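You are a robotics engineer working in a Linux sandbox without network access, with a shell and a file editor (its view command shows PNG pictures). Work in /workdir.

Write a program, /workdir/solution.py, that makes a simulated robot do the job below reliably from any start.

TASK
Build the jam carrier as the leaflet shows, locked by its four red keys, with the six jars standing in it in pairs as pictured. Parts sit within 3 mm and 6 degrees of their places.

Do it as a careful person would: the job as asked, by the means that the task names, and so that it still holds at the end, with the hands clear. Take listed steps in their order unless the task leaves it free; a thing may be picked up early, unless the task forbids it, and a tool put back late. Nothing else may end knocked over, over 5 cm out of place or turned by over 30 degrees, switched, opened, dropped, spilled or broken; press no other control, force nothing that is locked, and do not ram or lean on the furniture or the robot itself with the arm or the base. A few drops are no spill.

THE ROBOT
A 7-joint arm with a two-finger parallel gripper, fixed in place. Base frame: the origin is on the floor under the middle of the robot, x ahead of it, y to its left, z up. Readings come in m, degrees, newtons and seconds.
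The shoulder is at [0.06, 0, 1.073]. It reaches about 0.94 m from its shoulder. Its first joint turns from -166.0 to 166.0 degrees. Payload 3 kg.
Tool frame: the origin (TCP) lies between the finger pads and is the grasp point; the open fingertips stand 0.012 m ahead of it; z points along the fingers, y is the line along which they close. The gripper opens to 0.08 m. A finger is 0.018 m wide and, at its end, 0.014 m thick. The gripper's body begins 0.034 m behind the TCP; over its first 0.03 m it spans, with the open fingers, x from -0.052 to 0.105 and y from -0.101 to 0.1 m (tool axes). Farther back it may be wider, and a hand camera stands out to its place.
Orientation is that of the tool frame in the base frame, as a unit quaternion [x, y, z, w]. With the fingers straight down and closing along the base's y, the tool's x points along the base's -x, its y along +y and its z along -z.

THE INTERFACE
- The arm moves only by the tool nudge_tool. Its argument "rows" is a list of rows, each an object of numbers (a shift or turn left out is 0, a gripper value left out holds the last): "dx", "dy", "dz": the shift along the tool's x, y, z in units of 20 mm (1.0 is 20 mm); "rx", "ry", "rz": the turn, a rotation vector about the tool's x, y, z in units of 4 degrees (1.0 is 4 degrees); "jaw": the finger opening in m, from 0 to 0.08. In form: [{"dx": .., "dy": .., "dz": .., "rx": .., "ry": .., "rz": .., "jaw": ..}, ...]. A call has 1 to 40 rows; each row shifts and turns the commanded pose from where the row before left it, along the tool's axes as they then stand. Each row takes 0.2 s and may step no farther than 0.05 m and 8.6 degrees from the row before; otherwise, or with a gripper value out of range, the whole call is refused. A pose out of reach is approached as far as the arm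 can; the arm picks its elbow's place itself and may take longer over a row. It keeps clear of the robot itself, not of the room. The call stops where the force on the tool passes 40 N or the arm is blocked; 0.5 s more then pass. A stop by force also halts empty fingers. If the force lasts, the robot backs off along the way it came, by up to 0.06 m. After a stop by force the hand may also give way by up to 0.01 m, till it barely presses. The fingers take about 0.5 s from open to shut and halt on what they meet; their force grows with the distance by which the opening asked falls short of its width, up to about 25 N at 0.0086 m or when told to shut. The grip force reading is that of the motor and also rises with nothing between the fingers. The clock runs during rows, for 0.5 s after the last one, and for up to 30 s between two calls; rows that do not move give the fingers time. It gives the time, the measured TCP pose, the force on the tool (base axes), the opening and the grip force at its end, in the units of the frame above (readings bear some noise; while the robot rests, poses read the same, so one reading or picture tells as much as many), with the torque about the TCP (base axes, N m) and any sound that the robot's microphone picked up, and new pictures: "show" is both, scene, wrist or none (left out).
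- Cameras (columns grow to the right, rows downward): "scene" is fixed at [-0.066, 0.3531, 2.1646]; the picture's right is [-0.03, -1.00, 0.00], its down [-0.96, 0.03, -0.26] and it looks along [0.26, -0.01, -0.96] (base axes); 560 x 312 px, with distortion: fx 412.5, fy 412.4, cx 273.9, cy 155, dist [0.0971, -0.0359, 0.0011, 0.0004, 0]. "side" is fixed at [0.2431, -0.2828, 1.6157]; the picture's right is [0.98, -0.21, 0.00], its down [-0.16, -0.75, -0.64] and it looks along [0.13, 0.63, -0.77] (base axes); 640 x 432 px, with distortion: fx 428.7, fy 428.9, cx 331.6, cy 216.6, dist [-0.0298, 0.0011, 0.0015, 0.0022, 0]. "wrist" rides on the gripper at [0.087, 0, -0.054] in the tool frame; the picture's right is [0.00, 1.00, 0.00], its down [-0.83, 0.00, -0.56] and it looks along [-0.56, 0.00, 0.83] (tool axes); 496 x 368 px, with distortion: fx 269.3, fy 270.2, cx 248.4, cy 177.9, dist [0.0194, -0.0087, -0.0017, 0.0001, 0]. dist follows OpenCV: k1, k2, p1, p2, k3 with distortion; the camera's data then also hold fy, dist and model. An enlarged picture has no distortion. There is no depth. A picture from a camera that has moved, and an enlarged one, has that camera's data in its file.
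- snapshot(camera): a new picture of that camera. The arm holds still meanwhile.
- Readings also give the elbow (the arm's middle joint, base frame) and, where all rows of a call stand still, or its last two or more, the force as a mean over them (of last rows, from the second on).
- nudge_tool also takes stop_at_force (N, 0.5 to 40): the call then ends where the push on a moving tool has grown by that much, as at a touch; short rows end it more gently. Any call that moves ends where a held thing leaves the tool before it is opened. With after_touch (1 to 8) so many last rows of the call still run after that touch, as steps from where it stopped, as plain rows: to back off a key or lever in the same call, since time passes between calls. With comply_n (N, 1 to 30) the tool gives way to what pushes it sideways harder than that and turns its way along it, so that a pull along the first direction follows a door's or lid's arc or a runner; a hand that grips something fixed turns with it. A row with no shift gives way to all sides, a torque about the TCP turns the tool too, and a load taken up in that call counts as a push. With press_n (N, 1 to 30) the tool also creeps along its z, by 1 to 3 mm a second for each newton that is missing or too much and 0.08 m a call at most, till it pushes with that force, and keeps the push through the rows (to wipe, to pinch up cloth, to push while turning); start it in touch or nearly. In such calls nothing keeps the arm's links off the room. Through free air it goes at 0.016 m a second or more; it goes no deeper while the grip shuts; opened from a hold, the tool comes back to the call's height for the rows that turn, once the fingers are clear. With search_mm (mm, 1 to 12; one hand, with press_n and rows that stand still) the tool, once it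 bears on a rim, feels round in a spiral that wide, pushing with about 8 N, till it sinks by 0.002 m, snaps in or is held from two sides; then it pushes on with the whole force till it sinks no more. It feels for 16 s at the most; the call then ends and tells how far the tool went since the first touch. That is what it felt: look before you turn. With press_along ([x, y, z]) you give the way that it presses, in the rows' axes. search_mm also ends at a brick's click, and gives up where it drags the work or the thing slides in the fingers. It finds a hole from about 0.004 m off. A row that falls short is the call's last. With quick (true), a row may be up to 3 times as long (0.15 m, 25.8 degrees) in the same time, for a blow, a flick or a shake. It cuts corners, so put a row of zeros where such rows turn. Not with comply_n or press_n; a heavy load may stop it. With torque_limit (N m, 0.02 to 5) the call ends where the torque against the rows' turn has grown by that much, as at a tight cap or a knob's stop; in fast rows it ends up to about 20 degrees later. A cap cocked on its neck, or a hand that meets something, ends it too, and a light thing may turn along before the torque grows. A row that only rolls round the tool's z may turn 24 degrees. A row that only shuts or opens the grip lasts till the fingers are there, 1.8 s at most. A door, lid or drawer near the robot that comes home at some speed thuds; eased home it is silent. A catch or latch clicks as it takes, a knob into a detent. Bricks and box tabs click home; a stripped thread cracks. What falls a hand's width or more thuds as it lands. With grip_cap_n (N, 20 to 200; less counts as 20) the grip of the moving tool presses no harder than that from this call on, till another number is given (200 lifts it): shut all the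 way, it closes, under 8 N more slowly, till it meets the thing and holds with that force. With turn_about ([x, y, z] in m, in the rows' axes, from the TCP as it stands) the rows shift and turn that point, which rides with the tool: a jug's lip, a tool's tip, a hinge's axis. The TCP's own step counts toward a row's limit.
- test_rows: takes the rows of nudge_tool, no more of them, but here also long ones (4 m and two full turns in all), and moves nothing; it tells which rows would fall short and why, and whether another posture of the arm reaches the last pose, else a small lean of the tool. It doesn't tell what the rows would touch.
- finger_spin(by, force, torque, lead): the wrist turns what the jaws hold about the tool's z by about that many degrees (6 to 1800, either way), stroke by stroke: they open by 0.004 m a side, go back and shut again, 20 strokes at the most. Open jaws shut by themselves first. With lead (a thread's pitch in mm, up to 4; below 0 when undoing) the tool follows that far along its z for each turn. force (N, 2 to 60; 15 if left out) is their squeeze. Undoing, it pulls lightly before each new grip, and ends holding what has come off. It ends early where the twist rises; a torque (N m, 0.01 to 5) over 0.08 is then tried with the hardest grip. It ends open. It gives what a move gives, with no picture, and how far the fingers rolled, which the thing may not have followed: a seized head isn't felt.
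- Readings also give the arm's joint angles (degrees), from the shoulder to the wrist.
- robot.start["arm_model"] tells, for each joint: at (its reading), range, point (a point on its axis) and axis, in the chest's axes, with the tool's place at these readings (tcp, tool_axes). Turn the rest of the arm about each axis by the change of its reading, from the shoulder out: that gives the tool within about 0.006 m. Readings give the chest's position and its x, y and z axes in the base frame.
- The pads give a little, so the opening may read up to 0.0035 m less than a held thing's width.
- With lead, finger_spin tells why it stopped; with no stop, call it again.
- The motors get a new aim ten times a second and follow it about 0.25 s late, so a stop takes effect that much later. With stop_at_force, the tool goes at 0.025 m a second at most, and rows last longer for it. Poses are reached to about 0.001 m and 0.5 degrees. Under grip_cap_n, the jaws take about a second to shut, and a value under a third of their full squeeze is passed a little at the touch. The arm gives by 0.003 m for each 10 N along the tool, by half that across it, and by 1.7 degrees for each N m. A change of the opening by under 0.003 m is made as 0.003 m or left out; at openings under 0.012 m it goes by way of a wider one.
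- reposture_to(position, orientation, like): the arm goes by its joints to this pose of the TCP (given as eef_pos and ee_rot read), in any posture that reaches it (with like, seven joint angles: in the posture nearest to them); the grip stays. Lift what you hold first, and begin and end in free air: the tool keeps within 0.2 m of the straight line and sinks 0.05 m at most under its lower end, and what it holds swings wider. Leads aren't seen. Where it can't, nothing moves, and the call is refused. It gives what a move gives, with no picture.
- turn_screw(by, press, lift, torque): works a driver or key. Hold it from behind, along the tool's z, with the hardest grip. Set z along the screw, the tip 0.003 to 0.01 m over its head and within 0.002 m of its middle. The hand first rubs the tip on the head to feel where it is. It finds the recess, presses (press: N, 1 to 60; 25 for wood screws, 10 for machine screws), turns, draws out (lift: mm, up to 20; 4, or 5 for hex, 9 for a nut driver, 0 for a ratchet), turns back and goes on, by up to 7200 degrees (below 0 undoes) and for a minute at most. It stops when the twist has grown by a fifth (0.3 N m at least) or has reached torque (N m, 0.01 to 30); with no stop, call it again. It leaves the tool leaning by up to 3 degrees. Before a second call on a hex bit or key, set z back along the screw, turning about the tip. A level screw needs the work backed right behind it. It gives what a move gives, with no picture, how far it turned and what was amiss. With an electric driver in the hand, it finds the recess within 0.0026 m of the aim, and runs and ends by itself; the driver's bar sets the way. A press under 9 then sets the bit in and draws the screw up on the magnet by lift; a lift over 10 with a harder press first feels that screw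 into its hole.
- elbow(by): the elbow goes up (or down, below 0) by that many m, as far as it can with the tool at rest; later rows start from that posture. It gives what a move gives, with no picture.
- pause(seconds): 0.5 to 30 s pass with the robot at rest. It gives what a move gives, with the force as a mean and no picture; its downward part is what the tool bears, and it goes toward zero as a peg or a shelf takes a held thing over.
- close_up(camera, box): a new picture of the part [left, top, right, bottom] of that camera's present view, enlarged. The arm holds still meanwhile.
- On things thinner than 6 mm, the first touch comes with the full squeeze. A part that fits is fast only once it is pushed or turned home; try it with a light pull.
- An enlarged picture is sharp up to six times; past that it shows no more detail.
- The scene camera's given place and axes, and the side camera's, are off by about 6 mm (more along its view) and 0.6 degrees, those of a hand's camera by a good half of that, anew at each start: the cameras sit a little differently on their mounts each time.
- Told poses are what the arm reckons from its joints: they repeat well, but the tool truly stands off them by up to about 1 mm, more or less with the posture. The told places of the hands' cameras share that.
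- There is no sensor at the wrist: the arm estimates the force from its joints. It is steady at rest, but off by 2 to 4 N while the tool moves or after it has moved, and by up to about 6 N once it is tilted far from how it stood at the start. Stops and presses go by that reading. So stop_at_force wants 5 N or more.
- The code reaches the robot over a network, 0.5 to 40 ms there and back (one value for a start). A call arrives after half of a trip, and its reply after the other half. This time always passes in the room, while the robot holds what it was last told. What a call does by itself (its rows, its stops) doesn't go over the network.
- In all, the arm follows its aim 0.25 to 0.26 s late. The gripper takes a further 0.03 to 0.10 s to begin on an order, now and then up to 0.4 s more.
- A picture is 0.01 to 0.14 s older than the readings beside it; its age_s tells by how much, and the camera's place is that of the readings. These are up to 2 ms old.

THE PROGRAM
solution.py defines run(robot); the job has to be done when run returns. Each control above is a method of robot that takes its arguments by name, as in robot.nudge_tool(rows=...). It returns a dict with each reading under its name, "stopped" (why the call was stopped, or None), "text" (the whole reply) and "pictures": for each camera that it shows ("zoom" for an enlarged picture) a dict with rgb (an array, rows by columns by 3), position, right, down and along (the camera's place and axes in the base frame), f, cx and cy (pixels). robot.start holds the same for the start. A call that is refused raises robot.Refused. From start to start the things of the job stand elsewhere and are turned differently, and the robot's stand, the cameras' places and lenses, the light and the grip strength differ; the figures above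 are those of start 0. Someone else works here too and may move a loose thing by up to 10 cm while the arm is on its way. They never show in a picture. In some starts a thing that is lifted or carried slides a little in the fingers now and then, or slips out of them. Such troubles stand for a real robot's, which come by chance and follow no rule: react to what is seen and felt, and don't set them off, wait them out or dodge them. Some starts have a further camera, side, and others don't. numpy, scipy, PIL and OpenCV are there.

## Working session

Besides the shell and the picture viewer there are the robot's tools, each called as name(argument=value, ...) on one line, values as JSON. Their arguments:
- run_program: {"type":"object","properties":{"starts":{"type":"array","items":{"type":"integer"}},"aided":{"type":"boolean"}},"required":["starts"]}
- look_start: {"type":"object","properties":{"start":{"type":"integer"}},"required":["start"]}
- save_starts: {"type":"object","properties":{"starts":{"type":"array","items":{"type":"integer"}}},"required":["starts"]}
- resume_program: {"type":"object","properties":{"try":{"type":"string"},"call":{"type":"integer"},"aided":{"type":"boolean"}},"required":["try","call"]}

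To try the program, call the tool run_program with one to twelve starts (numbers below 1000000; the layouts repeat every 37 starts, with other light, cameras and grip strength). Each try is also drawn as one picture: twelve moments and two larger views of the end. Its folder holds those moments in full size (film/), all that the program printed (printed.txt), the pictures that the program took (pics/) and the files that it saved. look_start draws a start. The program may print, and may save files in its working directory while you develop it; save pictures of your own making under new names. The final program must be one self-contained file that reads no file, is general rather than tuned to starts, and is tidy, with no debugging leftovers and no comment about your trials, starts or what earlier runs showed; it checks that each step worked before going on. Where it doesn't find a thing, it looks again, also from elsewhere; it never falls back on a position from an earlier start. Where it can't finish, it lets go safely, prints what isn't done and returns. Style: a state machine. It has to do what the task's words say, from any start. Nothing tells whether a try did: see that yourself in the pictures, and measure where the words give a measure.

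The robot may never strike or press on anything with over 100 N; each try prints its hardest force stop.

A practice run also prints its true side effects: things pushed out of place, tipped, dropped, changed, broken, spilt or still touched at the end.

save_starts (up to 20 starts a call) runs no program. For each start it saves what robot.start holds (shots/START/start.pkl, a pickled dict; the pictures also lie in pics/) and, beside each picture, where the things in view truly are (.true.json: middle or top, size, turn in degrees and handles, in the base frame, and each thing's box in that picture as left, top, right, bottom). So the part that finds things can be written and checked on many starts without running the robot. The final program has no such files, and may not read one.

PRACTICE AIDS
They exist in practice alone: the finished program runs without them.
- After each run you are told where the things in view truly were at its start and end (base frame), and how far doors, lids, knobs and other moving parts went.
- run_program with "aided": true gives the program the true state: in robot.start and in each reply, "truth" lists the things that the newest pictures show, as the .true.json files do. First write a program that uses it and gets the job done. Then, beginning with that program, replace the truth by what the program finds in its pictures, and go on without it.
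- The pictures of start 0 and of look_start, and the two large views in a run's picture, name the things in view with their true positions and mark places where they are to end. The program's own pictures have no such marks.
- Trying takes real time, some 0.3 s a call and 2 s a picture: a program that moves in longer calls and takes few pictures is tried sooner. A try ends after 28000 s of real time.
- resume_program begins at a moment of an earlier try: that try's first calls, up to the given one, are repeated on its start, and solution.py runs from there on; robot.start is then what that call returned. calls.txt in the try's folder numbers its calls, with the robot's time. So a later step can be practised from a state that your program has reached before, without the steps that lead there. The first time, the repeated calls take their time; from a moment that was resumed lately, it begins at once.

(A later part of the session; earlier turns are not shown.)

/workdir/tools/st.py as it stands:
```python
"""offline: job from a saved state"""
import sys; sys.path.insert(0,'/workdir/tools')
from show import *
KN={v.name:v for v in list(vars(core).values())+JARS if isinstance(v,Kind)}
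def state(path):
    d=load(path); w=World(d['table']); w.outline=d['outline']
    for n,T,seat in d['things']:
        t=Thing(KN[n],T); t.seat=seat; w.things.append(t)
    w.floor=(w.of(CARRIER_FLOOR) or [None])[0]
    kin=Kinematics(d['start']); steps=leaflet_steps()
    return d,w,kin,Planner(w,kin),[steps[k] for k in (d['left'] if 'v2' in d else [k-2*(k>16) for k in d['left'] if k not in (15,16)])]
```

```bash
cd /workdir && sed -n 1,345p src/f_job.py
```

```text
# ---------------------------------------------------------------- the job

PATIENCE, MOST_TRIES = 8, 20
SLIDES = ('drag', *BAR_SHOVES)
AROUND = np.vstack([np.eye(3), -np.eye(3)])
SIDEWAYS = ((-40, -65, -15, -95, -125), (40, 65, 15, 95, 125))


class Job:
    """The state machine. Each state is a method that returns the next state, or None at the end."""

    def __init__(self, robot):
        self.robot, self.arm = robot, Arm(robot)
        self.world = World(self.arm.kinematics.shoulder[2] - 333)
        self.planner = Planner(self.world, self.arm.kinematics)
        self.steps = leaflet_steps()
        self.may_drag = True
        self.move = self.held = self.last_look = None
        self.troubles, self.lost, self.tries = [], [], 0

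    def run(self, state):
        while state:
            try:
                state = state()
            except Trouble as trouble:
                self.troubles.append(trouble)
                state = self.recover if len(self.troubles) < PATIENCE + 3 else self.give_up

    # ------------------------------------------------------------ moving

    @property
    def carried(self):
        return None if self.held is None else self.move.thing

    def go(self, *poses, **how):
        if not self.arm.move(*poses, **how):
            raise Trouble(f'the hand did not get through: {self.arm.stopped}')

    def travel(self, goal):
        arm = self.arm
        load = self.carried and (self.carried.shape, self.held)
        route = self.planner.route(arm.aim, arm.joints, goal, max(arm.gap, arm.jaw), self.world.obstacles(self.carried), load)
        if route is None:
            raise Trouble('there is no clear way for the arm')
        if not arm.follow(*route):
            raise Trouble(f'the arm was stopped on its way: {arm.stopped}')

    def holding(self, T):
        """The tool's pose that brings the held part to a pose in the carrier."""
        return self.world.floor.pose @ T @ inv(self.held)

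    def destination(self):
        return self.world.floor.pose @ self.move.entry if self.move.step else self.move.entry

    def in_carrier(self):
        """The held part's pose in the carrier."""
        return inv(self.world.floor.pose) @ self.arm.tool @ self.held

    def put(self, T, up=0.0, **how):
        self.go(self.holding(shifted(T, up * Z)), **how)

    def push(self, T, speed=15):
        """Moves the held part toward a pose in the carrier until it is there or meets something."""
        self.arm.move(self.holding(T), speed=speed, feel=8, free=False)
        self.check_grip()

    def wiggle(self, start, end, swings, strokes):
        """Feeds the held part slowly from one pose to another while swinging it, so that it finds a narrow opening."""
        swings = itertools.cycle([sense * swing for swing in swings for sense in (1, -1)])
        self.put(start, speed=25, free=False)
        poses = [shifted(between(start, end, (k + 1) / (strokes + 1)), next(swings)) for k in range(strokes)] + [end]
        self.go(*map(self.holding, poses), speed=6.5, free=False)

    def check_grip(self):
        if self.arm.gap < self.move.width / 2:
            raise Trouble(f'the {self.move.thing.kind.name} is not in the fingers')

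    # ------------------------------------------------------------ looking

    def outward(self, azimuth, reach):
        return np.r_[self.arm.kinematics.shoulder[:2], self.world.table] + reach * level(azimuth)

    def look_at(self, target, distance, turns, elevations=(56, 68), points=None, thing=None):
        """A picture of a place, from the direction that shows the thing best; turn 0 looks away from the robot."""
        ahead = heading(target - self.arm.kinematics.shoulder)
        tool = self.planner.view(target, distance, [ahead + turn for turn in turns], elevations, thing)
        if tool is None:
            return []
        self.travel(tool)
        if not self.carried and self.arm.gap < 75:
            self.arm.open(80)
        return [self.arm.picture(points)]

    def look_round(self, target, distance, **how):
        return [picture for turns in SIDEWAYS for picture in self.look_at(target, distance, turns, **how)]

    def look_over_table(self, distance=530, turn=0):
        """Pictures of the whole table, and the middle of what they show."""
        scene = self.robot.start['pictures']['scene']
        eye, along = np.array(scene['position']) * 1000, np.array(scene['along'])
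        ahead = heading(eye + along * (self.world.table - eye[2]) / along[2] - self.arm.kinematics.shoulder)
        return self.outward(ahead, 600), [picture for side, reach in ((44, 580), (22, 720), (0, 560), (-22, 720), (-44, 580))
                                          for picture in self.look_at(self.outward(ahead + side, reach), distance, (turn,), (70,))]

    def sight(self, thing, pictures, loose, turn=UPRIGHT):
        """Fits a thing that stands still, taking it to be within `loose` of where it is thought to be, or turned from there."""
        guess = thing.pose @ turn
        guess[2, 3] += thing.corners[:, 2].min() - apply(guess, thing.shape.corners)[:, 2].min()
        yaw = 0.01 if thing.sight is LID else min(np.degrees(loose / thing.shape.radius), 2 * loose)
        return Fit(thing.sight, guess, pictures, (loose, loose, 0.8, 0.3, 0.3, yaw), thing.level_frame,
                   self.world.bodies(thing), thing.kind.colour)

    def see_carrier(self, pictures, slack, but=()):
        """Finds where the carrier stands now, leaving out some kinds of parts; the slack is along it and across it."""
        world = self.world
        parts = [t for t in world.built() if t.kind not in [*JARS, HANDLE_BAR, RED_KEY, *but]]
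        guess = shift(*world.floor.pose[:2, 3], world.table) @ spin(Z, heading(world.floor.pose[:3, 0]))
        fit = Fit(Group([(t.shape, t.seat) for t in parts]), guess, pictures, (*slack, 0.7, 0.1, 0.1, slack[1] / 2),
                  guess, world.bodies(*parts))
        if fit.support < 0.3:
            raise Trouble('the carrier is not where it was', world.floor)
        world.place_carrier(fit.pose)

    def see_bar(self, pictures):
        """Finds how far along the bar hangs in the carrier; tells whether it is there."""
        bar = self.world.bar
        fits = [Fit(BAR, bar.pose, pictures, (along, 1, 1, 0.5, 0.5, 0.5), None, self.world.bodies(bar), HANDLE_BAR.colour)
                for along in (3, 25)]
        fit = max(fits, key=lambda f: f.support - 0.02 * fits.index(f))
        if fit.support > 0.45:
            self.world.note(bar, fit.pose)
        return fit.support > 0.45

    def see_held(self, picture):
        """Finds how the part sits in the fingers, where it can shift and pivot; tells whether it is seen there."""
        thing, tool = self.move.thing, self.arm.tool
        fits = []
        for shifts, pivot in ((1, 1), (5, 6), (12, 20)):
            if not fits or fits[-1].support < 0.65:
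                fits.append(Fit(thing.sight, tool @ self.held, [picture], (shifts, 0.2, shifts, 0.2, pivot, 0.2), tool,
                                self.world.bodies(thing), None if thing.kind in JARS else thing.kind.colour))
        fit = max(fits, key=lambda f: f.support - 0.1 * fits.index(f))
        if fit.support > 0.42:
            self.held, thing.pose = inv(tool) @ fit.pose, fit.pose
        return fit.support > 0.42

    def observe(self, *places, slack=(1.5, 1.5)):
        """Measures the held part and the carrier in one picture that shows the part and these points of the carrier."""
        self.check_grip()
        part = apply(self.in_carrier(), self.move.thing.shape.corners)
        picture = self.arm.picture(apply(self.world.floor.pose, np.vstack([part, *places])))
        if not self.see_held(picture):
            raise Trouble(f'the {self.move.thing.kind.name} is not to be seen in the fingers')
        self.see_carrier([picture], slack)
        return picture

    def expect(self, T, within, points=None):
        """Checks that the held part, or these points of it, have got to a pose in the carrier."""
        points = self.move.thing.shape.corners if points is None else points
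        if np.linalg.norm(apply(self.in_carrier(), points) - apply(T, points), axis=1).max() > within:
            raise Trouble(f'the {self.move.thing.kind.name} does not go in')

    def watch(self, pictures):
        """Checks that the loose things in view are where they were."""
        for thing in self.planner.movable():
            seen = np.concatenate([[]] + [picture.coloured(thing.sight, thing.pose, thing.kind.colour, self.world.bodies(thing))
                                          for picture in pictures])
            if len(seen) > 25 and seen.mean() < 0.25:
                raise Trouble(f'the {thing.kind.name} is not where it was', thing)

    def study(self, thing):
        """Finds from close by how a thing stands or lies."""
        world, middle, size = self.world, thing.middle, thing.shape.radius
        block = world.of(KEY_BLOCK)[0].pose
        for x in BLOCK_HOLES if thing.kind is RED_KEY and middle[2] < world.table + 28 else ():
            if np.linalg.norm((apply(block, (x, 0, 0)) - middle)[:2]) < 14:
                thing.pose = block @ shift(x, 0, 4)
                return
        pictures = self.look_round(middle, 230 + size, elevations=(48, 58, 70), points=middle + (size + 10) * AROUND, thing=thing)
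        T = recognise(thing.kind, pictures, world.known(thing), np.r_[middle[:2], world.table], 25, fallen=True) if pictures else None
        if T is not None:
            thing.pose = T

    # ------------------------------------------------------------ states: finding and fetching

    def survey(self):
        """Looks over the table, calibrates the hand camera and finds everything."""
        world, arm = self.world, self.arm
        world.things.clear()
        again = len(self.troubles)
        middle, pictures = self.look_over_table(530 - 25 * (again % 3), 25 * ((again + 1) % 3 - 1))
        arm.grey = table_grey(pictures)
        for picture in pictures:
            picture.grey, picture.camera = arm.grey, picture.tool @ CAMERA
        floor = recognise(CARRIER_FLOOR, pictures, [], middle, 650)
        if floor is None:
            raise Trouble('the floor is not to be seen')
        for turn, elevation in ((-70, 66), (0, 60), (70, 66)):
            pictures += self.look_at(floor[:3, 3], 400, (turn, 0.7 * turn), (elevation, 76))
        arm.mount, floor = calibrate(pictures, floor)
        world.table = middle[2] = floor[2, 3]
        for picture in pictures:
            picture.camera = picture.tool @ arm.mount
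        world.add(CARRIER_FLOOR, floor)
        for kind in KINDS:
            while len(world.of(kind)) < kind.count:
                behind = self.outward(heading(middle - arm.kinematics.shoulder), 870)
                T = recognise(kind, pictures, world.known(), *((behind, 300) if kind is STANDING_LEAFLET else (middle, 650)))
                if T is None:
                    raise Trouble(f'the {kind.name} is not to be seen')
                world.add(kind, T)
        for key in world.of(RED_KEY):
            self.study(key)
        world.outline = ConvexHull(np.vstack([t.corners[:, :2] for t in world.things])).equations
        self.troubles.clear()
        return self.choose

    def due(self):
        """The next step. The bar's steps go by where it is, so that it is taken up again if it shifts."""
        listed = self.steps[0] if self.steps else None
        if listed and listed.method != 'pin_bar':
            return listed
        if self.world.bar.seat is None:
            return THREAD_BAR
        off = abs(apply(self.world.bar.seat, BAR.middle)[0])
        return PUSH_BAR if off > 25 else CENTRE_BAR if off > (3 if listed else 1) + 0.2 * self.tries else listed

    def choose(self):
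        self.tries += 1
        if self.tries > MOST_TRIES:
            self.troubles.append(Trouble('moving things about leads nowhere'))
        if len(self.troubles) >= PATIENCE or self.tries > MOST_TRIES:
            return self.give_up
        step = self.due()
        if step is None:
            return self.inspect
        self.move = self.planner.next_move(step, self.may_drag)
        if self.move is None:
            self.lost += [t for t in self.world.of(step.kind) if t.seat is None]
            raise Trouble(f'no way is found to bring the {step.kind.name} to its place')
        self.world.note(self.move.thing, self.move.thing.pose @ self.move.turn)
        return self.locate

    def locate(self):
        """Comes down over the thing, looking twice on the way."""
        arm, move, thing = self.arm, self.move, self.move.thing
        arm.jaw = move.width + JAW_ROOM
        self.travel(shifted(thing.pose @ move.hold, HOVER * Z))
        self.watch([arm.picture()])
        pictures = []
        for height, loose in ((35, 5), (25, 1.5)):
            pictures.append(arm.picture(np.vstack([thing.corners + d for d in 2 * loose * AROUND])))
            fit = self.sight(thing, pictures, loose)
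            other = fit if thing.kind.double is None else self.sight(thing, pictures, loose, thing.kind.double)
            if other.support > max(fit.support + 0.1, 0.55):
                thing.pose = other.pose
                raise Trouble(f'the {thing.kind.name} is turned another way than it seemed')
            if fit.latest < 0.35:
                raise Trouble(f'the {thing.kind.name} is not where it was', thing)
            thing.pose = fit.pose
            self.go(shifted(thing.pose @ move.hold, height * Z), speed=4 * height)
        return self.grip

    def grip(self):
        arm, move, thing = self.arm, self.move, self.move.thing
        goal = thing.pose @ move.hold
        if thing.corners[:, 2].max() < self.world.table + 12:
            arm.move(shifted(goal, -4 * Z), speed=15, feel=6, free=False)
            self.go(shifted(arm.tool, 0.5 * Z), free=False)
        else:
            arm.move(goal, speed=25, feel=10)
        if apart(arm.tool, goal)[0] > 3.5:
            raise Trouble(f'the fingers met something on their way to the {thing.kind.name}', thing)
        arm.open(0)
        if abs(arm.gap - move.width + 0.7) > 1.5 + 0.06 * move.width:
            raise Trouble(f'the fingers have not got the {thing.kind.name}', thing)
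        off = six_of(inv(arm.tool) @ thing.pose @ move.hold) * (1, 0, 1, 0, 1, 0)
        self.held = motion(off) @ inv(move.hold)
        return getattr(self, move.method) if move.method in SLIDES else self.lift

    def lift(self):
        self.go(shifted(self.arm.aim, 30 * Z), speed=50)
        self.go(shifted(self.arm.aim, (HOVER - 30) * Z))
        self.check_grip()
        return self.carry

    def carry(self):
        """Looks at the part in the fingers; one that has slid too far there is put down to be taken anew."""
        move = self.move
        seen = self.see_held(self.arm.picture(apply(self.arm.tool @ self.held, move.thing.shape.corners)))
        room = self.world.obstacles(move.thing).clearance(self.destination() @ inv(self.held), move.width)
        return self.bring if room > -1.5 and (seen or move.step is None) else self.put_away

    def bring(self):
        move = self.move
        hovers = [shifted(self.destination() @ askew @ inv(self.held), HOVER * Z)
                  for askew in (move.step.askew if move.step else [UPRIGHT])]
        self.travel(hovers[self.arm.kinematics.solve(hovers)[1].argmax()])
        return getattr(self, move.method)

    # ------------------------------------------------------------ states: placing

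    def drag(self):
        """Slides the floor over the table to the site."""
        world = self.world
        to_hand = inv(world.floor.pose) @ self.arm.aim
        self.go(*[T @ to_hand for T in self.planner.drag_path(self.move.entry)[1:]], speed=50)
        self.may_drag = False
        return self.release

    def set_down(self):
        arm, thing = self.arm, self.move.thing
        seen = self.see_held(arm.picture(apply(arm.tool @ self.held, thing.shape.corners)))
        tool = self.move.entry @ inv(self.held)
        self.go(shifted(tool, (12 if seen else 40) * Z), speed=80)
        arm.move(shifted(tool, -0.5 * Z), speed=12, feel=8, free=False)
        self.check_grip()
        return self.roll_over if thing.kind is HANDLE_BAR and abs(self.move.entry[2, 2]) < 0.5 else self.release

    def roll_over(self):
        """Tips the bar from its side onto its face, with one fingertip that follows its upper edge."""
        arm, move = self.arm, self.move
        self.let_go(24)
        start, obstacles = shifted(arm.tool, (self.world.table + 26.5 - arm.tool[2, 3]) * Z), self.world.obstacles(move.thing)
        across = unit(np.cross(Z, move.entry[:3, 0]))
        way = max(across, -across, key=lambda side: obstacles.clearance(shifted(start, 35 * side), arm.gap))
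        touch = shifted(start, ((arm.gap - move.width) / 2 + 1) * way)
        self.go(start, speed=25)
        self.go(*[shifted(touch, far * way + up * Z) for far, up in ((0, 0), (4.5, 3.6), (10, 6), (16, 6.8), (20, 6.8))], speed=12)
        edge = shift(*move.thing.middle[:2], self.world.table) @ shift(*8 * way)
        move.entry = move.thing.pose = edge @ spin(np.cross(Z, way), 90) @ inv(edge) @ move.entry
        return self.withdraw

    def slot_in(self):
        """Stands a plate in a slot of its rack."""
        move, rack, floor = self.move, self.world.of(RACK_OF_SIDES)[0], self.world.floor
        in_rack, pictures = inv(rack.pose) @ move.entry, []
        for up in (HOVER, 60, 28):
            self.put(inv(floor.pose) @ rack.pose @ in_rack, up, speed=2 * up)
            pictures.append(self.arm.picture())
            self.see_held(pictures[-1])
            pictures[-1].in_front.append((move.thing.shape, move.thing.pose))
            fit = self.sight(rack, pictures, 1.5)
```

```bash
cd /workdir && sed -n 346,670p src/f_job.py
```

```text
            if fit.support > 0.4:
                rack.pose = fit.pose
        move.entry = rack.pose @ in_rack
        place, across = inv(floor.pose) @ move.entry, rack.pose[:3, 1] @ floor.pose[:3, :3]
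        self.wiggle(shifted(place, 19 * Z), shifted(place, 12.5 * Z), [1.2 * across, 2.4 * across], 12)
        self.push(place)
        self.see_held(self.arm.picture())
        self.expect(place, 5)
        return self.release

    def slide_on(self):
        """Stands an end on the table before the tenon, takes it anew as it stands, and slides it home."""
        arm, move, floor = self.arm, self.move, self.world.floor
        outward = unit(move.entry[:3, 3] - move.seat[:3, 3])
        near = apply(move.seat, END.corners[END.corners[:, 2] < 30]), apply(move.entry, END.corners)
        self.observe(*near)
        self.put(move.entry, 5, speed=100)
        self.put(move.entry, -1, speed=10, free=False)
        arm.open(move.width + 5)
        self.go(arm.tool)
        arm.open(0)
        standing = self.in_carrier()
        self.held = inv(arm.tool) @ floor.pose @ shift(*standing[:2, 3]) @ spin(Z, heading(standing[:3, 0]))
        height = arm.tool[2, 3] - 0.3

        def slide(out, **how):
            now = self.in_carrier()
            goal = shift(*(move.seat[:3, 3] + out * outward)) @ spin(Z, heading(move.seat[:3, 0]) - heading(now[:3, 0]))
            tool = floor.pose @ goal @ shift(*-now[:2, 3]) @ inv(floor.pose) @ arm.tool
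            arm.move(shifted(tool, (height - tool[2, 3]) * Z), free=False, speed=20, **how)

        self.observe(*near)
        slide(40)
        for out, within in ((24, 6), (-4, 3.5)):
            slide(out, feel=8)
            self.observe(*near, slack=(5, 1.5))
            self.expect(shifted(move.seat, max(out, 0) * outward), within, [(-24, 0, 18), (24, 0, 18)])
        return self.release

    def drop_key(self):
        """Slides a key down the end's face into the tenon; pushing it against that face also closes the joint."""
        seat = self.move.seat
        outward = unit(seat[:3, 3] * (1, 1, 0))
        hole = apply(seat, box(-20, 20, -28, 28, 10, 20).corners)
        tipped = pose(None, seat[:3, 3]) @ spin(np.cross(Z, outward), 2) @ pose(seat[:3, :3])
        for up in (45, 27):
            self.put(shifted(tipped, 4 * outward), up, speed=2 * up)
            self.observe(hole, slack=(0.3, 1.5))
        flush = shifted(tipped, -3 * outward)
        self.put(flush, 22.5, speed=12, free=False)
        self.wiggle(shifted(flush, 21 * Z), shifted(flush, 16.5 * Z - 1.5 * outward), [1.2 * Y], 6)
        self.push(shifted(seat, 4 * Z - 4.5 * outward))
        self.expect(shifted(seat, 4 * Z - 4.5 * outward), 3)
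        return self.release

    def lower_in(self, narrows, within=2.5):
        """Lowers the held part to its entry, wiggling it through each narrow: the height, and the ways to swing."""
        move = self.move
        seat = apply(move.seat, move.thing.shape.corners)
        self.observe(seat)
        self.put(move.seat, narrows[0][0] + 12, speed=70)
        self.observe(seat)
        for height, swings in narrows:
            self.wiggle(shifted(move.seat, (height + 1) * Z), shifted(move.seat, (height - 4.5) * Z), swings, 4 + 2 * len(swings))
        self.push(move.entry)
        self.observe(seat, slack=(0.4, 0.4))
        self.expect(move.entry, within)
        return self.release

    def hang_side(self):
        self.observe(apply(self.move.seat, SIDE.corners))
        self.put(self.move.seat, 55, speed=100)
        return self.lower_in([(23, [1.2 * X, 1.1 * Y])])

    def set_divider(self):
        return self.lower_in([(6, [1.1 * Y])])

    def cross_divider(self):
        return self.lower_in([(46, [1.3 * Y]), (18, [1.1 * X])])

    def stand_jar(self):
        seat = self.move.seat
        cell = apply(seat, box(-45, 45, -45, 45, 0, 46).corners)
        self.observe(cell)
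        self.put(seat, 56, speed=80)
        self.observe(cell)
        self.push(seat, speed=25)
        self.expect(seat, 4)
        return self.release

    def thread_bar(self):
        """Feeds the bar through the first end until it lies balanced there."""
        move = self.move
        hole = apply(move.seat, box(-8, 8, -25, 25, -15, 31).corners)
        for up in (25, 0):
            self.put(move.entry, up, speed=80)
            self.observe(hole)
        self.wiggle(move.seat @ shift(-134), move.seat @ shift(-125), [1.5 * Z], 10)
        self.push(move.seat @ shift(-110))
        self.observe(hole, slack=(4, 1.5))
        self.expect(move.seat @ shift(-110), 5)
        self.push(move.seat @ shift(2), speed=25)
        self.expect(move.seat @ shift(2), 4)
        return self.release

    def push_bar(self):
        """Feeds the bar on through the second end."""
        seat = self.move.seat
        self.put(seat @ shift(min((inv(seat) @ self.in_carrier())[0, 3] + 5, -46)), speed=15, free=False)
        self.put(seat @ shift(-46), speed=25, free=False)
        self.observe(apply(seat, box(85, 105, -25, 25, -15, 31).corners))
        self.wiggle(seat @ shift(-39), seat @ shift(-30), [1.5 * Z], 10)
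        self.push(seat @ shift(3.5))
        self.expect(seat @ shift(3.5), 4)
        return self.rock_bar(self.holding(seat), seat[:3, 0])

    def centre_bar(self):
        off = apply(self.move.thing.seat, BAR.middle)[0]
        return self.rock_bar(shifted(self.arm.aim, -off * self.world.floor.pose[:3, 0]), np.sign(off) * X)

    def rock_bar(self, tool, side):
        """Brings the bar to rest from one side with a few strokes to and fro, which leave both ends upright."""
        for swing in (-2, 1.3, 0):
            self.go(shifted(tool, swing * self.world.floor.pose[:3, :3] @ side), speed=10, free=False)
        return self.release

    def pin_bar(self):
        """Sets a key into the bar's hole and draws the bar to the middle with it."""
        world, seat, bar = self.world, self.move.seat, self.world.bar
        hole = apply(seat, box(-22, 22, -25, 25, 4, 35).corners)
        for up in (48, 28):
            self.put(shifted(seat, 5 * unit(seat[:3, 3] * (1, 1, 0))), up, speed=2 * up)
            picture = self.observe(hole, slack=(0.3, 1))
            fit = Fit(BAR, bar.pose, [picture], (1.2, 0.5, 1.5, 0.3, 0.1, 0.2), None, world.bodies(bar), HANDLE_BAR.colour)
            bar.pose, bar.seat = fit.pose, inv(world.floor.pose) @ fit.pose
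        goal = pose(seat[:3, :3], min(apply(bar.seat, [(-108.5, 0, -4), (108.5, 0, -4)]),
                                      key=lambda point: np.linalg.norm(point - seat[:3, 3])))
        self.wiggle(shifted(goal, 21 * Z), shifted(goal, 14.5 * Z), [1.2 * Y, 1.3 * X], 12)
        self.push(shifted(goal, 11 * Z))
        self.expect(shifted(goal, 11 * Z), 3)
        self.push(shifted(seat, 3 * Z))
        self.expect(shifted(seat, 3 * Z), 2.5)
        return self.release

    # ------------------------------------------------------------ states: checking and mending

    def let_go(self, room=5):
        arm, thing = self.arm, self.move.thing
        self.world.note(thing, arm.tool @ self.held)
        self.held = None
        arm.open(self.move.width + room)

    def release(self):
        self.let_go(5 if self.move.step else 10)
        return self.withdraw

    def withdraw(self):
        arm = self.arm
        self.go(shifted(arm.aim, 25 * Z), speed=40)
        self.last_look = arm.picture(np.vstack([self.move.thing.corners + 20 * d for d in AROUND]))
        self.go(shifted(arm.aim, (HOVER - 25) * Z - arm.aim[:3, 2] * (8, 8, 0)))
        return self.verify

    def verify(self):
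        """Looks whether the thing has stayed where it was put."""
        world, move, thing = self.world, self.move, self.move.thing
        if move.step is None and thing is not world.floor:
            thing.pose = move.entry
            fit = self.sight(thing, [self.last_look], 3)
            if fit.support < 0.35:
                raise Trouble(f'the {thing.kind.name} has not stayed where it was put', thing)
            thing.pose = fit.pose
            return self.choose
        self.may_drag = False
        if move.step:
            world.note(thing, world.floor.pose @ move.seat)
        pictures = self.look_round(thing.middle, 300, thing=thing)
        self.see_carrier(pictures + [self.last_look], (6, 3), but=[CARRIER_END])
        if move.step and thing is not world.bar:
            fit = self.measure(thing, move.seat, pictures + [self.last_look])
            thing.pose = fit.pose
            if not self.seated(thing, move.seat, fit, move.step.within):
                raise Trouble(f'the {thing.kind.name} is not in its place', thing if fit.support < 0.35 else None)
            self.count_in(move)
        if world.bar.seat is not None and not self.see_bar(pictures):
            raise Trouble('the bar is not in its place', world.bar)
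        self.troubles.clear()
        self.watch(pictures)
        return self.choose

    def count_in(self, move):
        """Notes that a step is done."""
        move.thing.seat = move.seat
        self.world.place_carrier(self.world.floor.pose)
        self.steps.remove(move.step)
        self.troubles, self.tries = [], 0

    def measure(self, thing, seat, pictures):
        """Fits a part at or above its seat."""
        fits = []
        for up, loose in ((0, 1.5), (0, 5), (15, 7)):
            if not fits or fits[-1].support < 0.55:
                turn = min(np.degrees(loose / thing.shape.radius), 1.5 * loose)
                fits.append(Fit(thing.kind.sight, self.world.floor.pose @ shifted(seat, up * Z), pictures,
                                (loose, loose, loose, turn, turn, 0.01 if thing.kind in JARS else turn), None,
                                self.world.bodies(thing), thing.kind.colour))
        return max(fits, key=lambda f: f.support - 0.1 * fits.index(f))

    def seated(self, thing, seat, fit, within):
        middle = shift(*thing.shape.middle)
        off = six_of(inv(self.world.floor.pose @ seat @ middle) @ fit.pose @ middle)
        return fit.support > 0.35 and np.hypot(*off[:2]) < within and -5 < off[2] < 3 and np.linalg.norm(off[3:]) < 2 * within

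    def inspect(self):
        """Looks at the finished carrier from both sides and tells what is amiss."""
        world = self.world
        middle = apply(world.floor.pose, (0, 0, 80))
        ahead = heading(middle - self.arm.kinematics.shoulder)
        pictures = []
        for side in (-125, -55, 55, 125):
            turn = heading(world.floor.pose[:3, 0]) + side - ahead
            pictures += self.look_at(middle, 340, (turn, turn - 15, turn + 15), (50, 62, 74, 86))
        self.see_carrier(pictures, (4, 3), but=[CARRIER_END])
        if self.see_bar(pictures) and self.due():
            return self.choose
        for thing in world.built():
            fit = self.measure(thing, thing.seat, pictures)
            if fit.seen > 30 and not self.seated(thing, thing.seat, fit, 5):
                print(f'The {thing.kind.name} does not look as if it is in its place.')
        return None

    def back_off(self):
        """Draws the hand out of where it is, with the part if it still has it."""
        arm, move = self.arm, self.move
        if self.carried and arm.gap < move.width / 2:
            self.lost.append(self.carried)
            self.let_go()
        elif self.carried and move.method in SLIDES:
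            self.let_go()
        elif self.carried and move.step:
            back = (move.entry[:3, 3] - move.seat[:3, 3]) * (1, 1, 0)
            way = (move.entry[:3, 3] - self.in_carrier()[:3, 3]) @ unit(back)
            if 0 < way < np.linalg.norm(back) + 10 and arm.tool[2, 3] < self.holding(move.entry)[2, 3] + 10:
                arm.move(shifted(arm.tool, way * self.world.floor.pose[:3, :3] @ unit(back)), speed=25, free=False)
        elif not self.carried and move and arm.jaw == 0:
            arm.open(max(arm.gap + 6, move.width + JAW_ROOM))
        rise = np.clip(self.world.table + 230 - arm.tool[2, 3], 30, HOVER)
        arm.move(shifted(arm.tool, 25 * Z), speed=30, free=False)
        arm.move(shifted(arm.tool, (rise - 25) * Z - arm.tool[:3, 2] * (8, 8, 0)), speed=100)

    def recover(self):
        if self.troubles[-1].lost:
            self.lost.append(self.troubles[-1].lost)
        if self.move and self.move.method == 'pin_bar' and self.carried and self.arm.gap > 8:
            self.lost.append(self.world.bar)
        self.back_off()
        return self.resume

    def resume(self):
        """Takes up the job again where it can; a part that keeps giving trouble is put down to be taken anew."""
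        if self.world.outline is None:
            return self.survey
        outdated = self.carried and self.move.step and self.move.step is not self.due()
        if outdated or self.carried and (len(self.troubles) % 3 == 0 or len(self.troubles) >= PATIENCE):
            return self.put_away
        return self.search if self.lost else self.carry if self.carried else self.choose

    def put_away(self):
        move = self.planner.park(self.carried, [Hold(0, inv(self.held), self.move.width)])
        if move is None:
            raise Trouble(f'there is no place to put the {self.carried.kind.name} down')
        self.move = move
        return self.bring

    def search(self):
        """Looks for a thing that has been moved or has fallen: first near where it was, then all over the table."""
        world, move, thing = self.world, self.move, self.lost[0]
        place = np.r_[thing.middle[:2], world.table]
        distance = 400 - 45 * (len(self.troubles) % 3)
        pictures = self.look_round(place, distance, elevations=(58, 72)) + self.look_at(place, distance, (0, 30, -30), (80,))
        self.lost = [t for t in self.lost if t is not thing]
        if thing is world.bar and thing.seat is not None and self.see_bar(pictures):
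            return self.resume
        if move and move.step in self.steps and move.thing is thing:
            fit = self.measure(thing, move.seat, pictures)
            if fit.support > 0.55 and fit.seen > 20 and self.seated(thing, move.seat, fit, move.step.within):
                self.count_in(move)
                return self.resume
        T = recognise(thing.kind, pictures, world.known(thing), place, 200, fallen=True) if pictures else None
        if T is None:
            middle, more = self.look_over_table()
            T = recognise(thing.kind, pictures + more, world.known(thing), middle, 650, fallen=True)
        if T is None:
            raise Trouble(f'the {thing.kind.name} is not to be found', thing)
        if thing is world.floor:
            world.place_carrier(min((T @ turn for turn in BOTH_WAYS), key=lambda found: apart(found, thing.pose)[1]))
        else:
            thing.pose, thing.seat = T, None
            self.study(thing)
            world.note(thing, thing.pose)
        self.watch(pictures)
        return self.resume

    def give_up(self):
        """Sets down what is in the hand, lifts the hand and tells what is left to do."""
        arm = self.arm
        if self.carried:
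            arm.move(shifted(arm.tool, (self.world.table - arm.tool[2, 3]) * Z), speed=25, feel=8, free=False)
            self.let_go(10)
        self.back_off()
        left = [step.kind.name for step in self.steps]
        if len(left) > 2 or self.due() in (THREAD_BAR, PUSH_BAR, CENTRE_BAR):
            left.append(HANDLE_BAR.name)
        print(f'Stopped because {self.troubles[-1]}. Not done:', ', '.join(left) or 'the last look')
        return None


def run(robot):
    job = Job(robot)
    job.run(job.survey)
```

```bash
cd /workdir && cat tools/bench.py && cat exp/x_drop.py && cat exp/devtail.py && cat tools/build.py && (OMP_NUM_THREADS=1 nohup python tools/bench.py > /tmp/bench1.txt 2>&1 &)
```

```text
"""bench.py [filter]: re-runs the recorded searches for fallen things against the known answer"""
import sys; sys.path.insert(0,'/workdir/tools')
from st import *
def recs(d):
    out=[]; f=open(f'{d}/recs.pkl','rb')
    while True:
        try: out.append(pickle.load(f))
        except EOFError: return out
CASES=eval(open('/workdir/exp/cases.txt').read())
def cases(flt=''):
    for d,lo,hi,truth in CASES:
        if flt not in d: continue
        for r in recs('runs/'+d):
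            if lo<=r['pics'][0]<=hi and r['radius']<300 and r['kind']==truth[0] : yield d,r,np.array(truth[1:])
def args(d,r):
    P=[getpic('runs/'+d,n) for n in r['pics']]
    return KN[r['kind']],P,[(getattr(core,n),T,c) for n,T,c in r['known']],r['middle'],r['radius']
if __name__=='__main__':
    good=n=0; T0=time.time()
    for d,r,truth in cases(sys.argv[1] if len(sys.argv)>1 else ''):
        a=args(d,r); t=time.time(); T=core.recognise(*a,fallen=True)
        e=None if T is None else np.linalg.norm(apply(T,a[0].shape.middle)-truth); n+=1; good+=e is not None and e<3.5
        print(d,r['pics'],'R',r['radius'],'off %.0f'%np.linalg.norm((r['middle']-truth)[:2]),'->',None if e is None else round(e,1),'%.1fs'%(time.time()-t),flush=True)
    print(good,'of',n,'%.0fs'%(time.time()-T0))


# ---- development only: let go of things at random to test the recoveries
DROP = dict(end=0.5, key=0.3, side=0.4, long=0.5, short=0.4, jar=0.2, bar=0.7)
_inj = dict(rng=None, done=set())
def _lose(job, poses):
    arm = job.arm; arm.jaw = min(job.move.width + 9, 80)
    arm.move(*poses); arm.open(arm.jaw); arm.open(0)
    log('   INJECT', job.move.thing.kind.name, 'lowest %.0f' % (apply(arm.tool @ job.held, job.move.thing.shape.corners)[:, 2].min() - job.world.table), 'in carrier', apply(job.in_carrier(), job.move.thing.shape.middle), 'gap %.1f' % arm.gap)
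    raise Trouble('let go on purpose')
_lift0, _bring0 = Job.lift, Job.bring
def _lift1(self):
    if _inj['rng'] is None: _inj['rng'] = np.random.default_rng(int(abs(self.arm.mount[:3, 3]).sum() * 1000) + SEED)
    rng, m = _inj['rng'], self.move; key = (len(self.steps), m.thing.kind.name); _inj['at'] = None
    p = [v for k, v in DROP.items() if k in m.thing.kind.name]
    if m.step and key not in _inj['done']:
        _inj['done'].add(key)
        if p and rng.random() < p[0]:
            if rng.random() < 0.25:
                self.go(shifted(self.arm.aim, rng.uniform(15, 80) * Z), speed=60); _lose(self, [shifted(self.arm.aim, 15 * Z)])
            _inj['at'] = rng.uniform(0.1, 0.85)
    return _lift0(self)
def _bring1(self):
    at, _inj['at'] = _inj.get('at'), None
    if at is None: return _bring0(self)
    arm = self.arm
    def follow(ascent, sweep, descent):
        del arm.follow
        k = max(int(at * (len(sweep) - 1)), 1)
        Arm.follow(arm, ascent, sweep[:k + 1], [])
        _lose(self, list(arm.kinematics.forward(sweep[min(k + 1, len(sweep) - 1):][:4])[0]))
    arm.follow = follow
    return _bring0(self)
Job.lift, Job.bring = _lift1, _bring1
SEED = 0


# ================================================================ development only
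import resource, pickle, base64, sys, time, traceback, zlib
from PIL import Image as _Image
np.set_printoptions(precision=1, suppress=True, linewidth=220)
_LOG = []
_D = dict(calls=0, pics=0, last=None, clock=0)
def log(*a):
    with open('log.txt', 'a') as f: f.write(' '.join(' '.join(str(x) for x in a).split(' ') if a[0] == 'PRINT' else ' '.join(str(x) for x in a).split()).replace('[ ', '[').replace(' ]', ']') + '\n')
_print = print
def print(*a):
    log('PRINT', *a); _print(*a)
class _Robot:
    def __init__(s, r): s.r = r; s.start = r.start; s.Refused = r.Refused
    def __getattr__(s, n):
        f = getattr(s.r, n)
        def g(**k):
            _D['calls'] += 1
            try: r = f(**k)
            except s.Refused as e: log('   REFUSED', n, str(e)[:300], k.get('like')); raise
            r = r; _D['last'] = r; _D['clock'] = r.get('clock') or _D['clock']
            if r.get('stopped'): log('   STOP', n, r['stopped'], '|', r['text'][:300].replace('\n', ' '))
            snd = [l for l in r['text'].split('\n') if 'sound' in l.lower() or 'hear' in l.lower()]
            if snd: log('   SOUND', snd)
            return r
        return g
_NAMES = {id(v): k for k, v in list(globals().items()) if isinstance(v, Shape)}
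_pic = Arm.picture
def _picture(self, *a, **k):
    p = _pic(self, *a, **k); _D['pics'] += 1; p.n = _D['pics']; p.drawn = []
    pickle.dump(dict(rgb=p.rgb.clip(0, 255).round().astype(np.uint8), f=p.f, c=p.c, tool=p.tool, camera=p.camera, gap=self.gap, grey=self.grey, truth=_D['last'].get('truth')), open('p%03d.pkl' % p.n, 'wb'))
    return p
Arm.picture = _picture
_fit = Fit.__init__
def _fit_init(self, shape, guess, pictures, slack, *a, **k):
    _fit(self, shape, guess, pictures, slack, *a, **k)
    who = sys._getframe(1).f_code.co_name
    if who not in ('best', 'calibrate'):
        log('   fit', who, _NAMES.get(id(shape), 'group'), [getattr(p, 'n', 0) for p in pictures], 'six', self.six, 'sup %.2f n %d' % (self.support, self.seen))
        with open('fits.pkl', 'ab') as f:
            pickle.dump(dict(who=who, shape=_NAMES.get(id(shape)) or [(_NAMES[id(s)], T) for s, T in shape.bodies], guess=guess, pose=self.pose, slack=slack, frame=self.frame, colour=self.colour,
                             pics=[getattr(p, 'n', 0) for p in pictures], others=[(_NAMES[id(s)], T) for s, T in self.others]), f)
Fit.__init__ = _fit_init
_mv = Arm.move
def _move(self, *poses, **k):
    ok = _mv(self, *poses, **k)
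    if poses and (not ok or not k.get('free', True) or k.get('feel')):
        d = (self.tool[:3, 3] - poses[-1][:3, 3]); job = _D['job']
        R = job.world.floor.pose[:3, :3] if job.world.floor else np.eye(3)
        extra = ''
        if job.held is not None and job.move.step: extra = 'part-seat %s' % six_of(shift(*-job.move.seat[:3,3]) @ job.in_carrier() @ inv(pose(job.move.seat[:3,:3])))
        log('   move', sys._getframe(1).f_code.co_name, ok, 'err', d @ R, 'ang %.2f' % apart(self.tool, poses[-1])[1], 'F', self.force @ R, 'gap %.1f' % self.gap, extra)
    return ok
Arm.move = _move
_open = Arm.open
def _open2(self, gap):
    _open(self, gap)
    if gap == 0: log('   closed %.1f' % self.gap, 'F', self.force)
Arm.open = _open2
_sb = Job.see_bar
def _sb2(self, pictures):
    ok = _sb(self, pictures); b = self.world.bar
    log('   RESULT bar', ok, None if b.seat is None else apply(b.seat, BAR.middle)); return ok
Job.see_bar = _sb2
_seated = Job.seated
def _seated2(self, thing, seat, fit, within):
    ok = _seated(self, thing, seat, fit, within)
    M = shift(*apply(seat, thing.shape.middle))
    log('   RESULT', thing.kind.name, ok, six_of(inv(M) @ inv(self.world.floor.pose) @ fit.pose @ inv(seat) @ M), 'sup %.2f n %d' % (fit.support, fit.seen))
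    return ok
Job.seated = _seated2
_tinit = Trouble.__init__
def _tinit2(self, m, lost=None): _tinit(self, m, lost); log('   TROUBLE', m[:150], 'call', _D['calls'], 'pic', _D['pics'])
Trouble.__init__ = _tinit2
_expect = Job.expect
def _expect2(self, T, within, points=None):
    P = self.move.thing.shape.corners if points is None else points
    log('   expect %.1f of %.1f' % (np.linalg.norm(apply(self.in_carrier(), P) - apply(T, P), axis=1).max(), within), six_of(shift(*-T[:3,3]) @ self.in_carrier() @ inv(pose(T[:3,:3])))); return _expect(self, T, within, points)
_rec = recognise
def recognise(kind, pictures, known, middle, radius, fallen=False):
    T = _rec(kind, pictures, known, middle, radius, fallen)
    if fallen:
        log('   FOUND', kind.name, [p.n for p in pictures], None if T is None else (apply(T, kind.shape.middle), 'up', T[2, :3].round(2)))
        with open('recs.pkl', 'ab') as f: pickle.dump(dict(kind=kind.name, pics=[p.n for p in pictures], known=[(_NAMES[id(s)], P, c) for s, P, c in known], middle=middle, radius=radius, T=T), f)
    return T
Job.expect = _expect2
def _dump(job):
    kinds = {v.name: v for v in list(globals().values()) + JARS if isinstance(v, Kind)}
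    w = job.world
    return dict(v2=1, table=w.table, outline=w.outline, things=[(t.kind.name, t.pose, t.seat) for t in w.things], mount=job.arm.mount, grey=job.arm.grey, aim=job.arm.aim, jaw=job.arm.jaw,
                left=[job._all.index(s) for s in job.steps], may_drag=job.may_drag, calls=_D['calls'], pics=_D['pics'], start={k: v for k, v in _D['start'].items() if k in ('arm_model', 'chest axes', 'chest position')},
                cams={n: {k: (v if k != 'rgb' else v.shape) for k, v in c.items()} for n, c in _D['start']['pictures'].items()})
def _load(robot, d):
    kinds = {v.name: v for v in list(globals().values()) + JARS if isinstance(v, Kind)}
    robot.start = dict(robot.start, **d['start'])
    robot.start['pictures'] = {n: dict(c, rgb=np.zeros(c['rgb'], np.uint8)) for n, c in d['cams'].items()}
    job = Job(robot); w = job.world; w.table, w.outline = d['table'], d['outline']
    for n, T, seat in d['things']:
        t = Thing(kinds[n], T); t.seat = seat; w.things.append(t)
    w.floor = w.of(CARRIER_FLOOR)[0]
    job.arm.mount, job.arm.grey, job.arm.aim, job.arm.jaw, job.may_drag = d['mount'], d['grey'], d['aim'], d['jaw'], d['may_drag']
    job._all = list(job.steps); job.steps = [job._all[k] for k in (d['left'] if 'v2' in d else [k - 2 * (k > 16) for k in d['left'] if k not in (15, 16)])]
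    _D['calls'], _D['pics'] = d['calls'], d['pics']
    return job
def _wrap(name):
    f = getattr(Job, name)
    def g(self):
        if name == 'choose':
            pickle.dump(_dump(self), open('state_%04d.pkl' % _D['calls'], 'wb'))
            if STOP_LEFT is not None and len(self.steps) <= STOP_LEFT: log('dev stop'); return None
        t = time.process_time(); m = self.move
        log('==', name, (m.thing.kind.name if m and name != 'choose' else 'left %d' % len(self.steps)), 'call', _D['calls'], 't', _D['clock'], 'cpu %.0f' % t, 'mb', resource.getrusage(0).ru_maxrss >> 10, 'q', self.arm.joints.round())
        return f(self)
    g.__name__ = name
    setattr(Job, name, g)
for _n in STATES:
    if hasattr(Job, _n): _wrap(_n)
def run(robot):
    robot = _Robot(robot)
    try:
        if RESUME:
            job = _load(robot, pickle.loads(zlib.decompress(base64.b64decode(RESUME)))); first = job.choose
        else:
            job = Job(robot); job._all = list(job.steps); first = job.survey
        _D['job'] = job; _D['start'] = robot.start
        job.run(first)
    except Exception:
        print(traceback.format_exc()[-1200:])
    pickle.dump(_dump(job), open('state_end.pkl', 'wb'))
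    _print('steps left', len(job.steps), 'troubles', open('log.txt').read().count('TROUBLE'))
"""build.py [final] [stop=N] [resume=runs/NNN_startS/state_XXXX.pkl]"""
import sys,glob,base64,zlib
a=dict(x.split('=') if '=' in x else (x,1) for x in sys.argv[1:])
src=''.join(open(f).read() for f in sorted(glob.glob('/workdir/src/*.py')))
if 'final' not in a:
    res=base64.b64encode(zlib.compress(open(a['resume'],'rb').read())).decode() if 'resume' in a else ''
    src+=f"\n\nRESUME={res!r}\nSTOP_LEFT={a.get('stop')}\nSTATES='survey choose locate grip lift pin_bar carry bring roll_over centre_bar drag set_down slide_on drop_key hang_side set_divider cross_divider stand_jar thread_bar push_bar release verify press slot_in put_away recover search inspect give_up'.split()\n"+open('/workdir/exp/devtail.py').read()
    if 'extra' in a: src+=open(a['extra']).read()
open('/workdir/solution.py','w').write(src); compile(src,'s','exec')
```

```bash
cd /workdir && cat tools/plantest.py tools/st.py tools/rectest.py tools/brief.sh tools/show.py; head -70 exp/cases.txt; ls runs; du -sh runs; df -h /workdir | tail -1
```

```text
import sys; sys.path.insert(0,'/workdir/tools')
from dev import *
ims=[]; verbose=len(sys.argv)>2
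for s in eval(sys.argv[1]):
    world=world7(s); K=Kinematics(load(f'/workdir/shots/{s}/start.pkl')); P=Planner(world,K); steps=leaflet_steps(); steps[-2:-2]=[THREAD_BAR,PUSH_BAR,CENTRE_BAR]; drag=True; line=f'{s}: '; t0=time.time()
    tool=shift(*world.floor.pose[:3,3]*(0.8,0.8,0)+1100*Z)@spin(Z,heading(world.floor.pose[:3,3]))@DOWN; extra=[]
    for n in range(40):
        if not steps: break
        t=time.time(); m=P.next_move(steps[0],drag)
        if m is not None and m.method in BAR_SHOVES: m.thing.seat=m.seat; m.thing.pose=world.floor.pose@m.seat; steps.pop(0); continue
        if m is None: line+=f' FAIL({steps[0].kind.name})'; break
        th=m.thing; pick=th.pose@m.turn@m.hold; entry=m.entry if m.step is None else world.floor.pose@m.entry; place=entry@m.hold
        A=m.step.askew if m.step else [UPRIGHT]; ask=A[K.solve([shifted(entry@a@m.hold,HOVER*Z) for a in A])[1].argmax()]
        r1=P.route(tool,K.solve([tool])[0][0],shifted(pick,HOVER*Z),m.width+JAW_ROOM,world.obstacles())
        r2=[1] if m.method in('drag','push_bar') else P.route(shifted(pick,HOVER*Z),K.solve([shifted(pick,HOVER*Z)])[0][0],shifted(entry@ask@m.hold,HOVER*Z),m.width,world.obstacles(th),(th.shape,inv(m.hold)))
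        h=m.hold; lean=np.degrees(np.arccos(np.clip(-h[2,2],-1,1)))
        if m.step is None: line+=f' [{m.method} {th.kind.name} {lean:.0f}]'
        elif lean>1 and m.method not in('drop_key','cross_divider') or verbose: line+=f' {th.kind.name}@{lean:.0f}'
        else: line+='.'
        if r1 is None: line+='!R1'
        if r2 is None: line+='!R2(%.1f)'%world.obstacles(th).clearance(shifted(entry@ask@m.hold,HOVER*Z),m.width)
        if verbose: print(m.method,th.kind.name,np.round(six_of(inv(DOWN)@pose(h[:3,:3]))[3:]),np.round(h[:3,3]),'t %.1f'%(time.time()-t),np.round(K.solve([pick,place])[1]),'clear %.1f'%world.obstacles(th).clearance(place,m.width+5))
        if m.method=='drag': world.place_carrier(m.entry); drag=False
        elif m.step is None: th.pose=m.entry; extra.append((th.shape,th.pose))
        else: th.seat=m.seat; th.pose=world.floor.pose@m.seat; steps.pop(0); drag=False
        tool=shifted(th.pose@m.hold,HOVER*Z)
    print(line,'t %.0f'%(time.time()-t0),flush=True)
    w=world7(s); ims.append(plot(w,extra+[(FLOOR,world.floor.pose)]))
mont(ims,'/workdir/pics/m.png',4,labels=[str(s) for s in eval(sys.argv[1])])
"""offline: job from a saved state"""
import sys; sys.path.insert(0,'/workdir/tools')
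from show import *
KN={v.name:v for v in list(vars(core).values())+JARS if isinstance(v,Kind)}
def state(path):
    d=load(path); w=World(d['table']); w.outline=d['outline']
    for n,T,seat in d['things']:
        t=Thing(KN[n],T); t.seat=seat; w.things.append(t)
    w.floor=(w.of(CARRIER_FLOOR) or [None])[0]
    kin=Kinematics(d['start']); steps=leaflet_steps()
    return d,w,kin,Planner(w,kin),[steps[k] for k in (d['left'] if 'v2' in d else [k-2*(k>16) for k in d['left'] if k not in (15,16)])]
"""recognition of the survey pictures against the earlier result"""
import sys; sys.path.insert(0,'/workdir/tools')
from st import *
for s in eval(sys.argv[1]):
    w=world7(s); names=sorted(os.path.basename(f)[:-4] for f in glob.glob(f'runs/007_start{s}/*.pkl'))
    pics=[pic7(s,n) for n in names if n[0] in sys.argv[2] and n!='truth']; W=World(740); mid=w.floor.pose[:3,3]; out=[]; t=time.time()
    for kind in KINDS:
        for k in range(kind.count):
            T=recognise(kind,pics,W.known(),*((w.of(kind)[0].pose[:3,3],300) if kind is STANDING_LEAFLET else (mid,650)))
            if T is None: out.append(kind.name+' NONE'); continue
            th=W.add(kind,T); e=min(np.linalg.norm(th.middle-o.middle) for o in w.of(kind))
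            if e>2.5: out.append(f'{kind.name} {e:.0f}')
    print(s,len(pics),'%.0fs'%(time.time()-t),out,flush=True)
#!/bin/bash
# brief.sh RUNDIR : troubles, results, stops
grep -E "TROUBLE|RESULT|STOP|REFUSED|SOUND|PRINT|expect|== choose" $1/log.txt | sed 's/ q \[.*//; s/the commanded pose.*//; s/the force on the tool/F/' | cut -c1-${2:-150}
"""show.py RUNDIR n1 n2 ... : pictures with the last fits drawn (cyan) ; suffix r = raw"""
import sys; sys.path.insert(0,'/workdir/tools')
from dev import *
def getpic(d,n):
    r=load(f'{d}/p{n:03d}.pkl'); p=Picture(dict(rgb=r['rgb'],f=r['f'][0],fy=r['f'][1],cx=r['c'][0],cy=r['c'][1]),r['tool'],inv(r['tool'])@r['camera'],fingers(r['tool'],r['gap']),r['grey'])
    p.rgb=r['rgb'].astype(np.float32); p.truth=r.get('truth'); p.gap=r['gap']; return p
def getfits(d):
    out=[]; f=open(f'{d}/fits.pkl','rb')
    while True:
        try: x=pickle.load(f)
        except EOFError: return out
        x['shape']=getattr(core,x['shape']) if isinstance(x['shape'],str) else Group([(getattr(core,n),T) for n,T in x['shape']])
        x['others']=[(getattr(core,n),T) for n,T in x['others']]; out.append(x)
if __name__=='__main__':
    ims=[];labs=[]; cols=3; sc=1
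    for a in sys.argv[1:]:
        if a.startswith('runs'): d=a; F=getfits(d) if os.path.exists(d+'/fits.pkl') else []; continue
        if a.startswith('c'): cols=int(a[1:]); continue
        if a.startswith('x'): sc=float(a[1:]); continue
        n=int(a.rstrip('r')); p=getpic(d,n); im=cv2.resize(p.rgb.astype(np.uint8),None,fx=sc,fy=sc,interpolation=cv2.INTER_CUBIC)
        for x in F if not a.endswith('r') else ():
            if n in x['pics'] and (n==x['pics'][-1] or x['who'] in('measure','see_carrier','check')):
                e=Edges(p,x['shape'],x['pose'],x['others'],spacing=5.0)
                for q in e.pixels: cv2.circle(im,tuple(((q+0.5)*sc*16-8).astype(int)),11,(0,255,255) if x['who']=='see_carrier' else (255,0,255) if x['colour']!='red' else (255,255,0),-1,cv2.LINE_AA,4)
        ims.append(im[::-1,::-1].copy()); labs.append(f'{d[5:]} {n}')
    mont(ims,'/workdir/pics/m.png',min(cols,len(ims)),labels=labs)
[('021_start17',33,36,('end',449.9,647.4,768.2)),
 ('021_start17',40,43,('end',413.7,687.3,758.5)),
 ('021_start17',62,90,('end',392,688,763)),
 ('021_start12',39,42,('end',289.5,686.3,787)),
 ('021_start12',46,84,('end',308,718,783)),
 ('021_start2',50,99,('end',693,-384,787)),
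 ('021_start13',37,40,('end',533.1,428,770.3)),
 ('021_start19',31,140,('end',289,604,788)),
 ('021_start4',182,200,('long divider',265.3,537.5,765)),
]
002_start0
003_start0
004_start0
005_start4
005_start5
005_start7
006_start4
007_start1
007_start11
007_start13
007_start16
007_start17
007_start19
007_start2
007_start3
007_start4
007_start5
007_start6
007_start8
008_start1
009_start3
009_start6
010_start3
010_start6
011_start3
011_start6
012_start3
012_start6
013_start6
014_start6
015_start1
015_start2
015_start3
015_start6
016_start1
016_start3
016_start6
017_start6
018_start0
018_start10
018_start11
018_start12
018_start2
018_start3
018_start5
018_start7
018_start8
018_start9
019_start0
019_start1
019_start12
019_start17
019_start4
019_start6
019_start9
020_start9
021_start12
021_start13
021_start17
021_start19
021_start2
021_start4
021_start5
3.3G	runs
/dev/vda        252G  4.7G   77G   6% /
```

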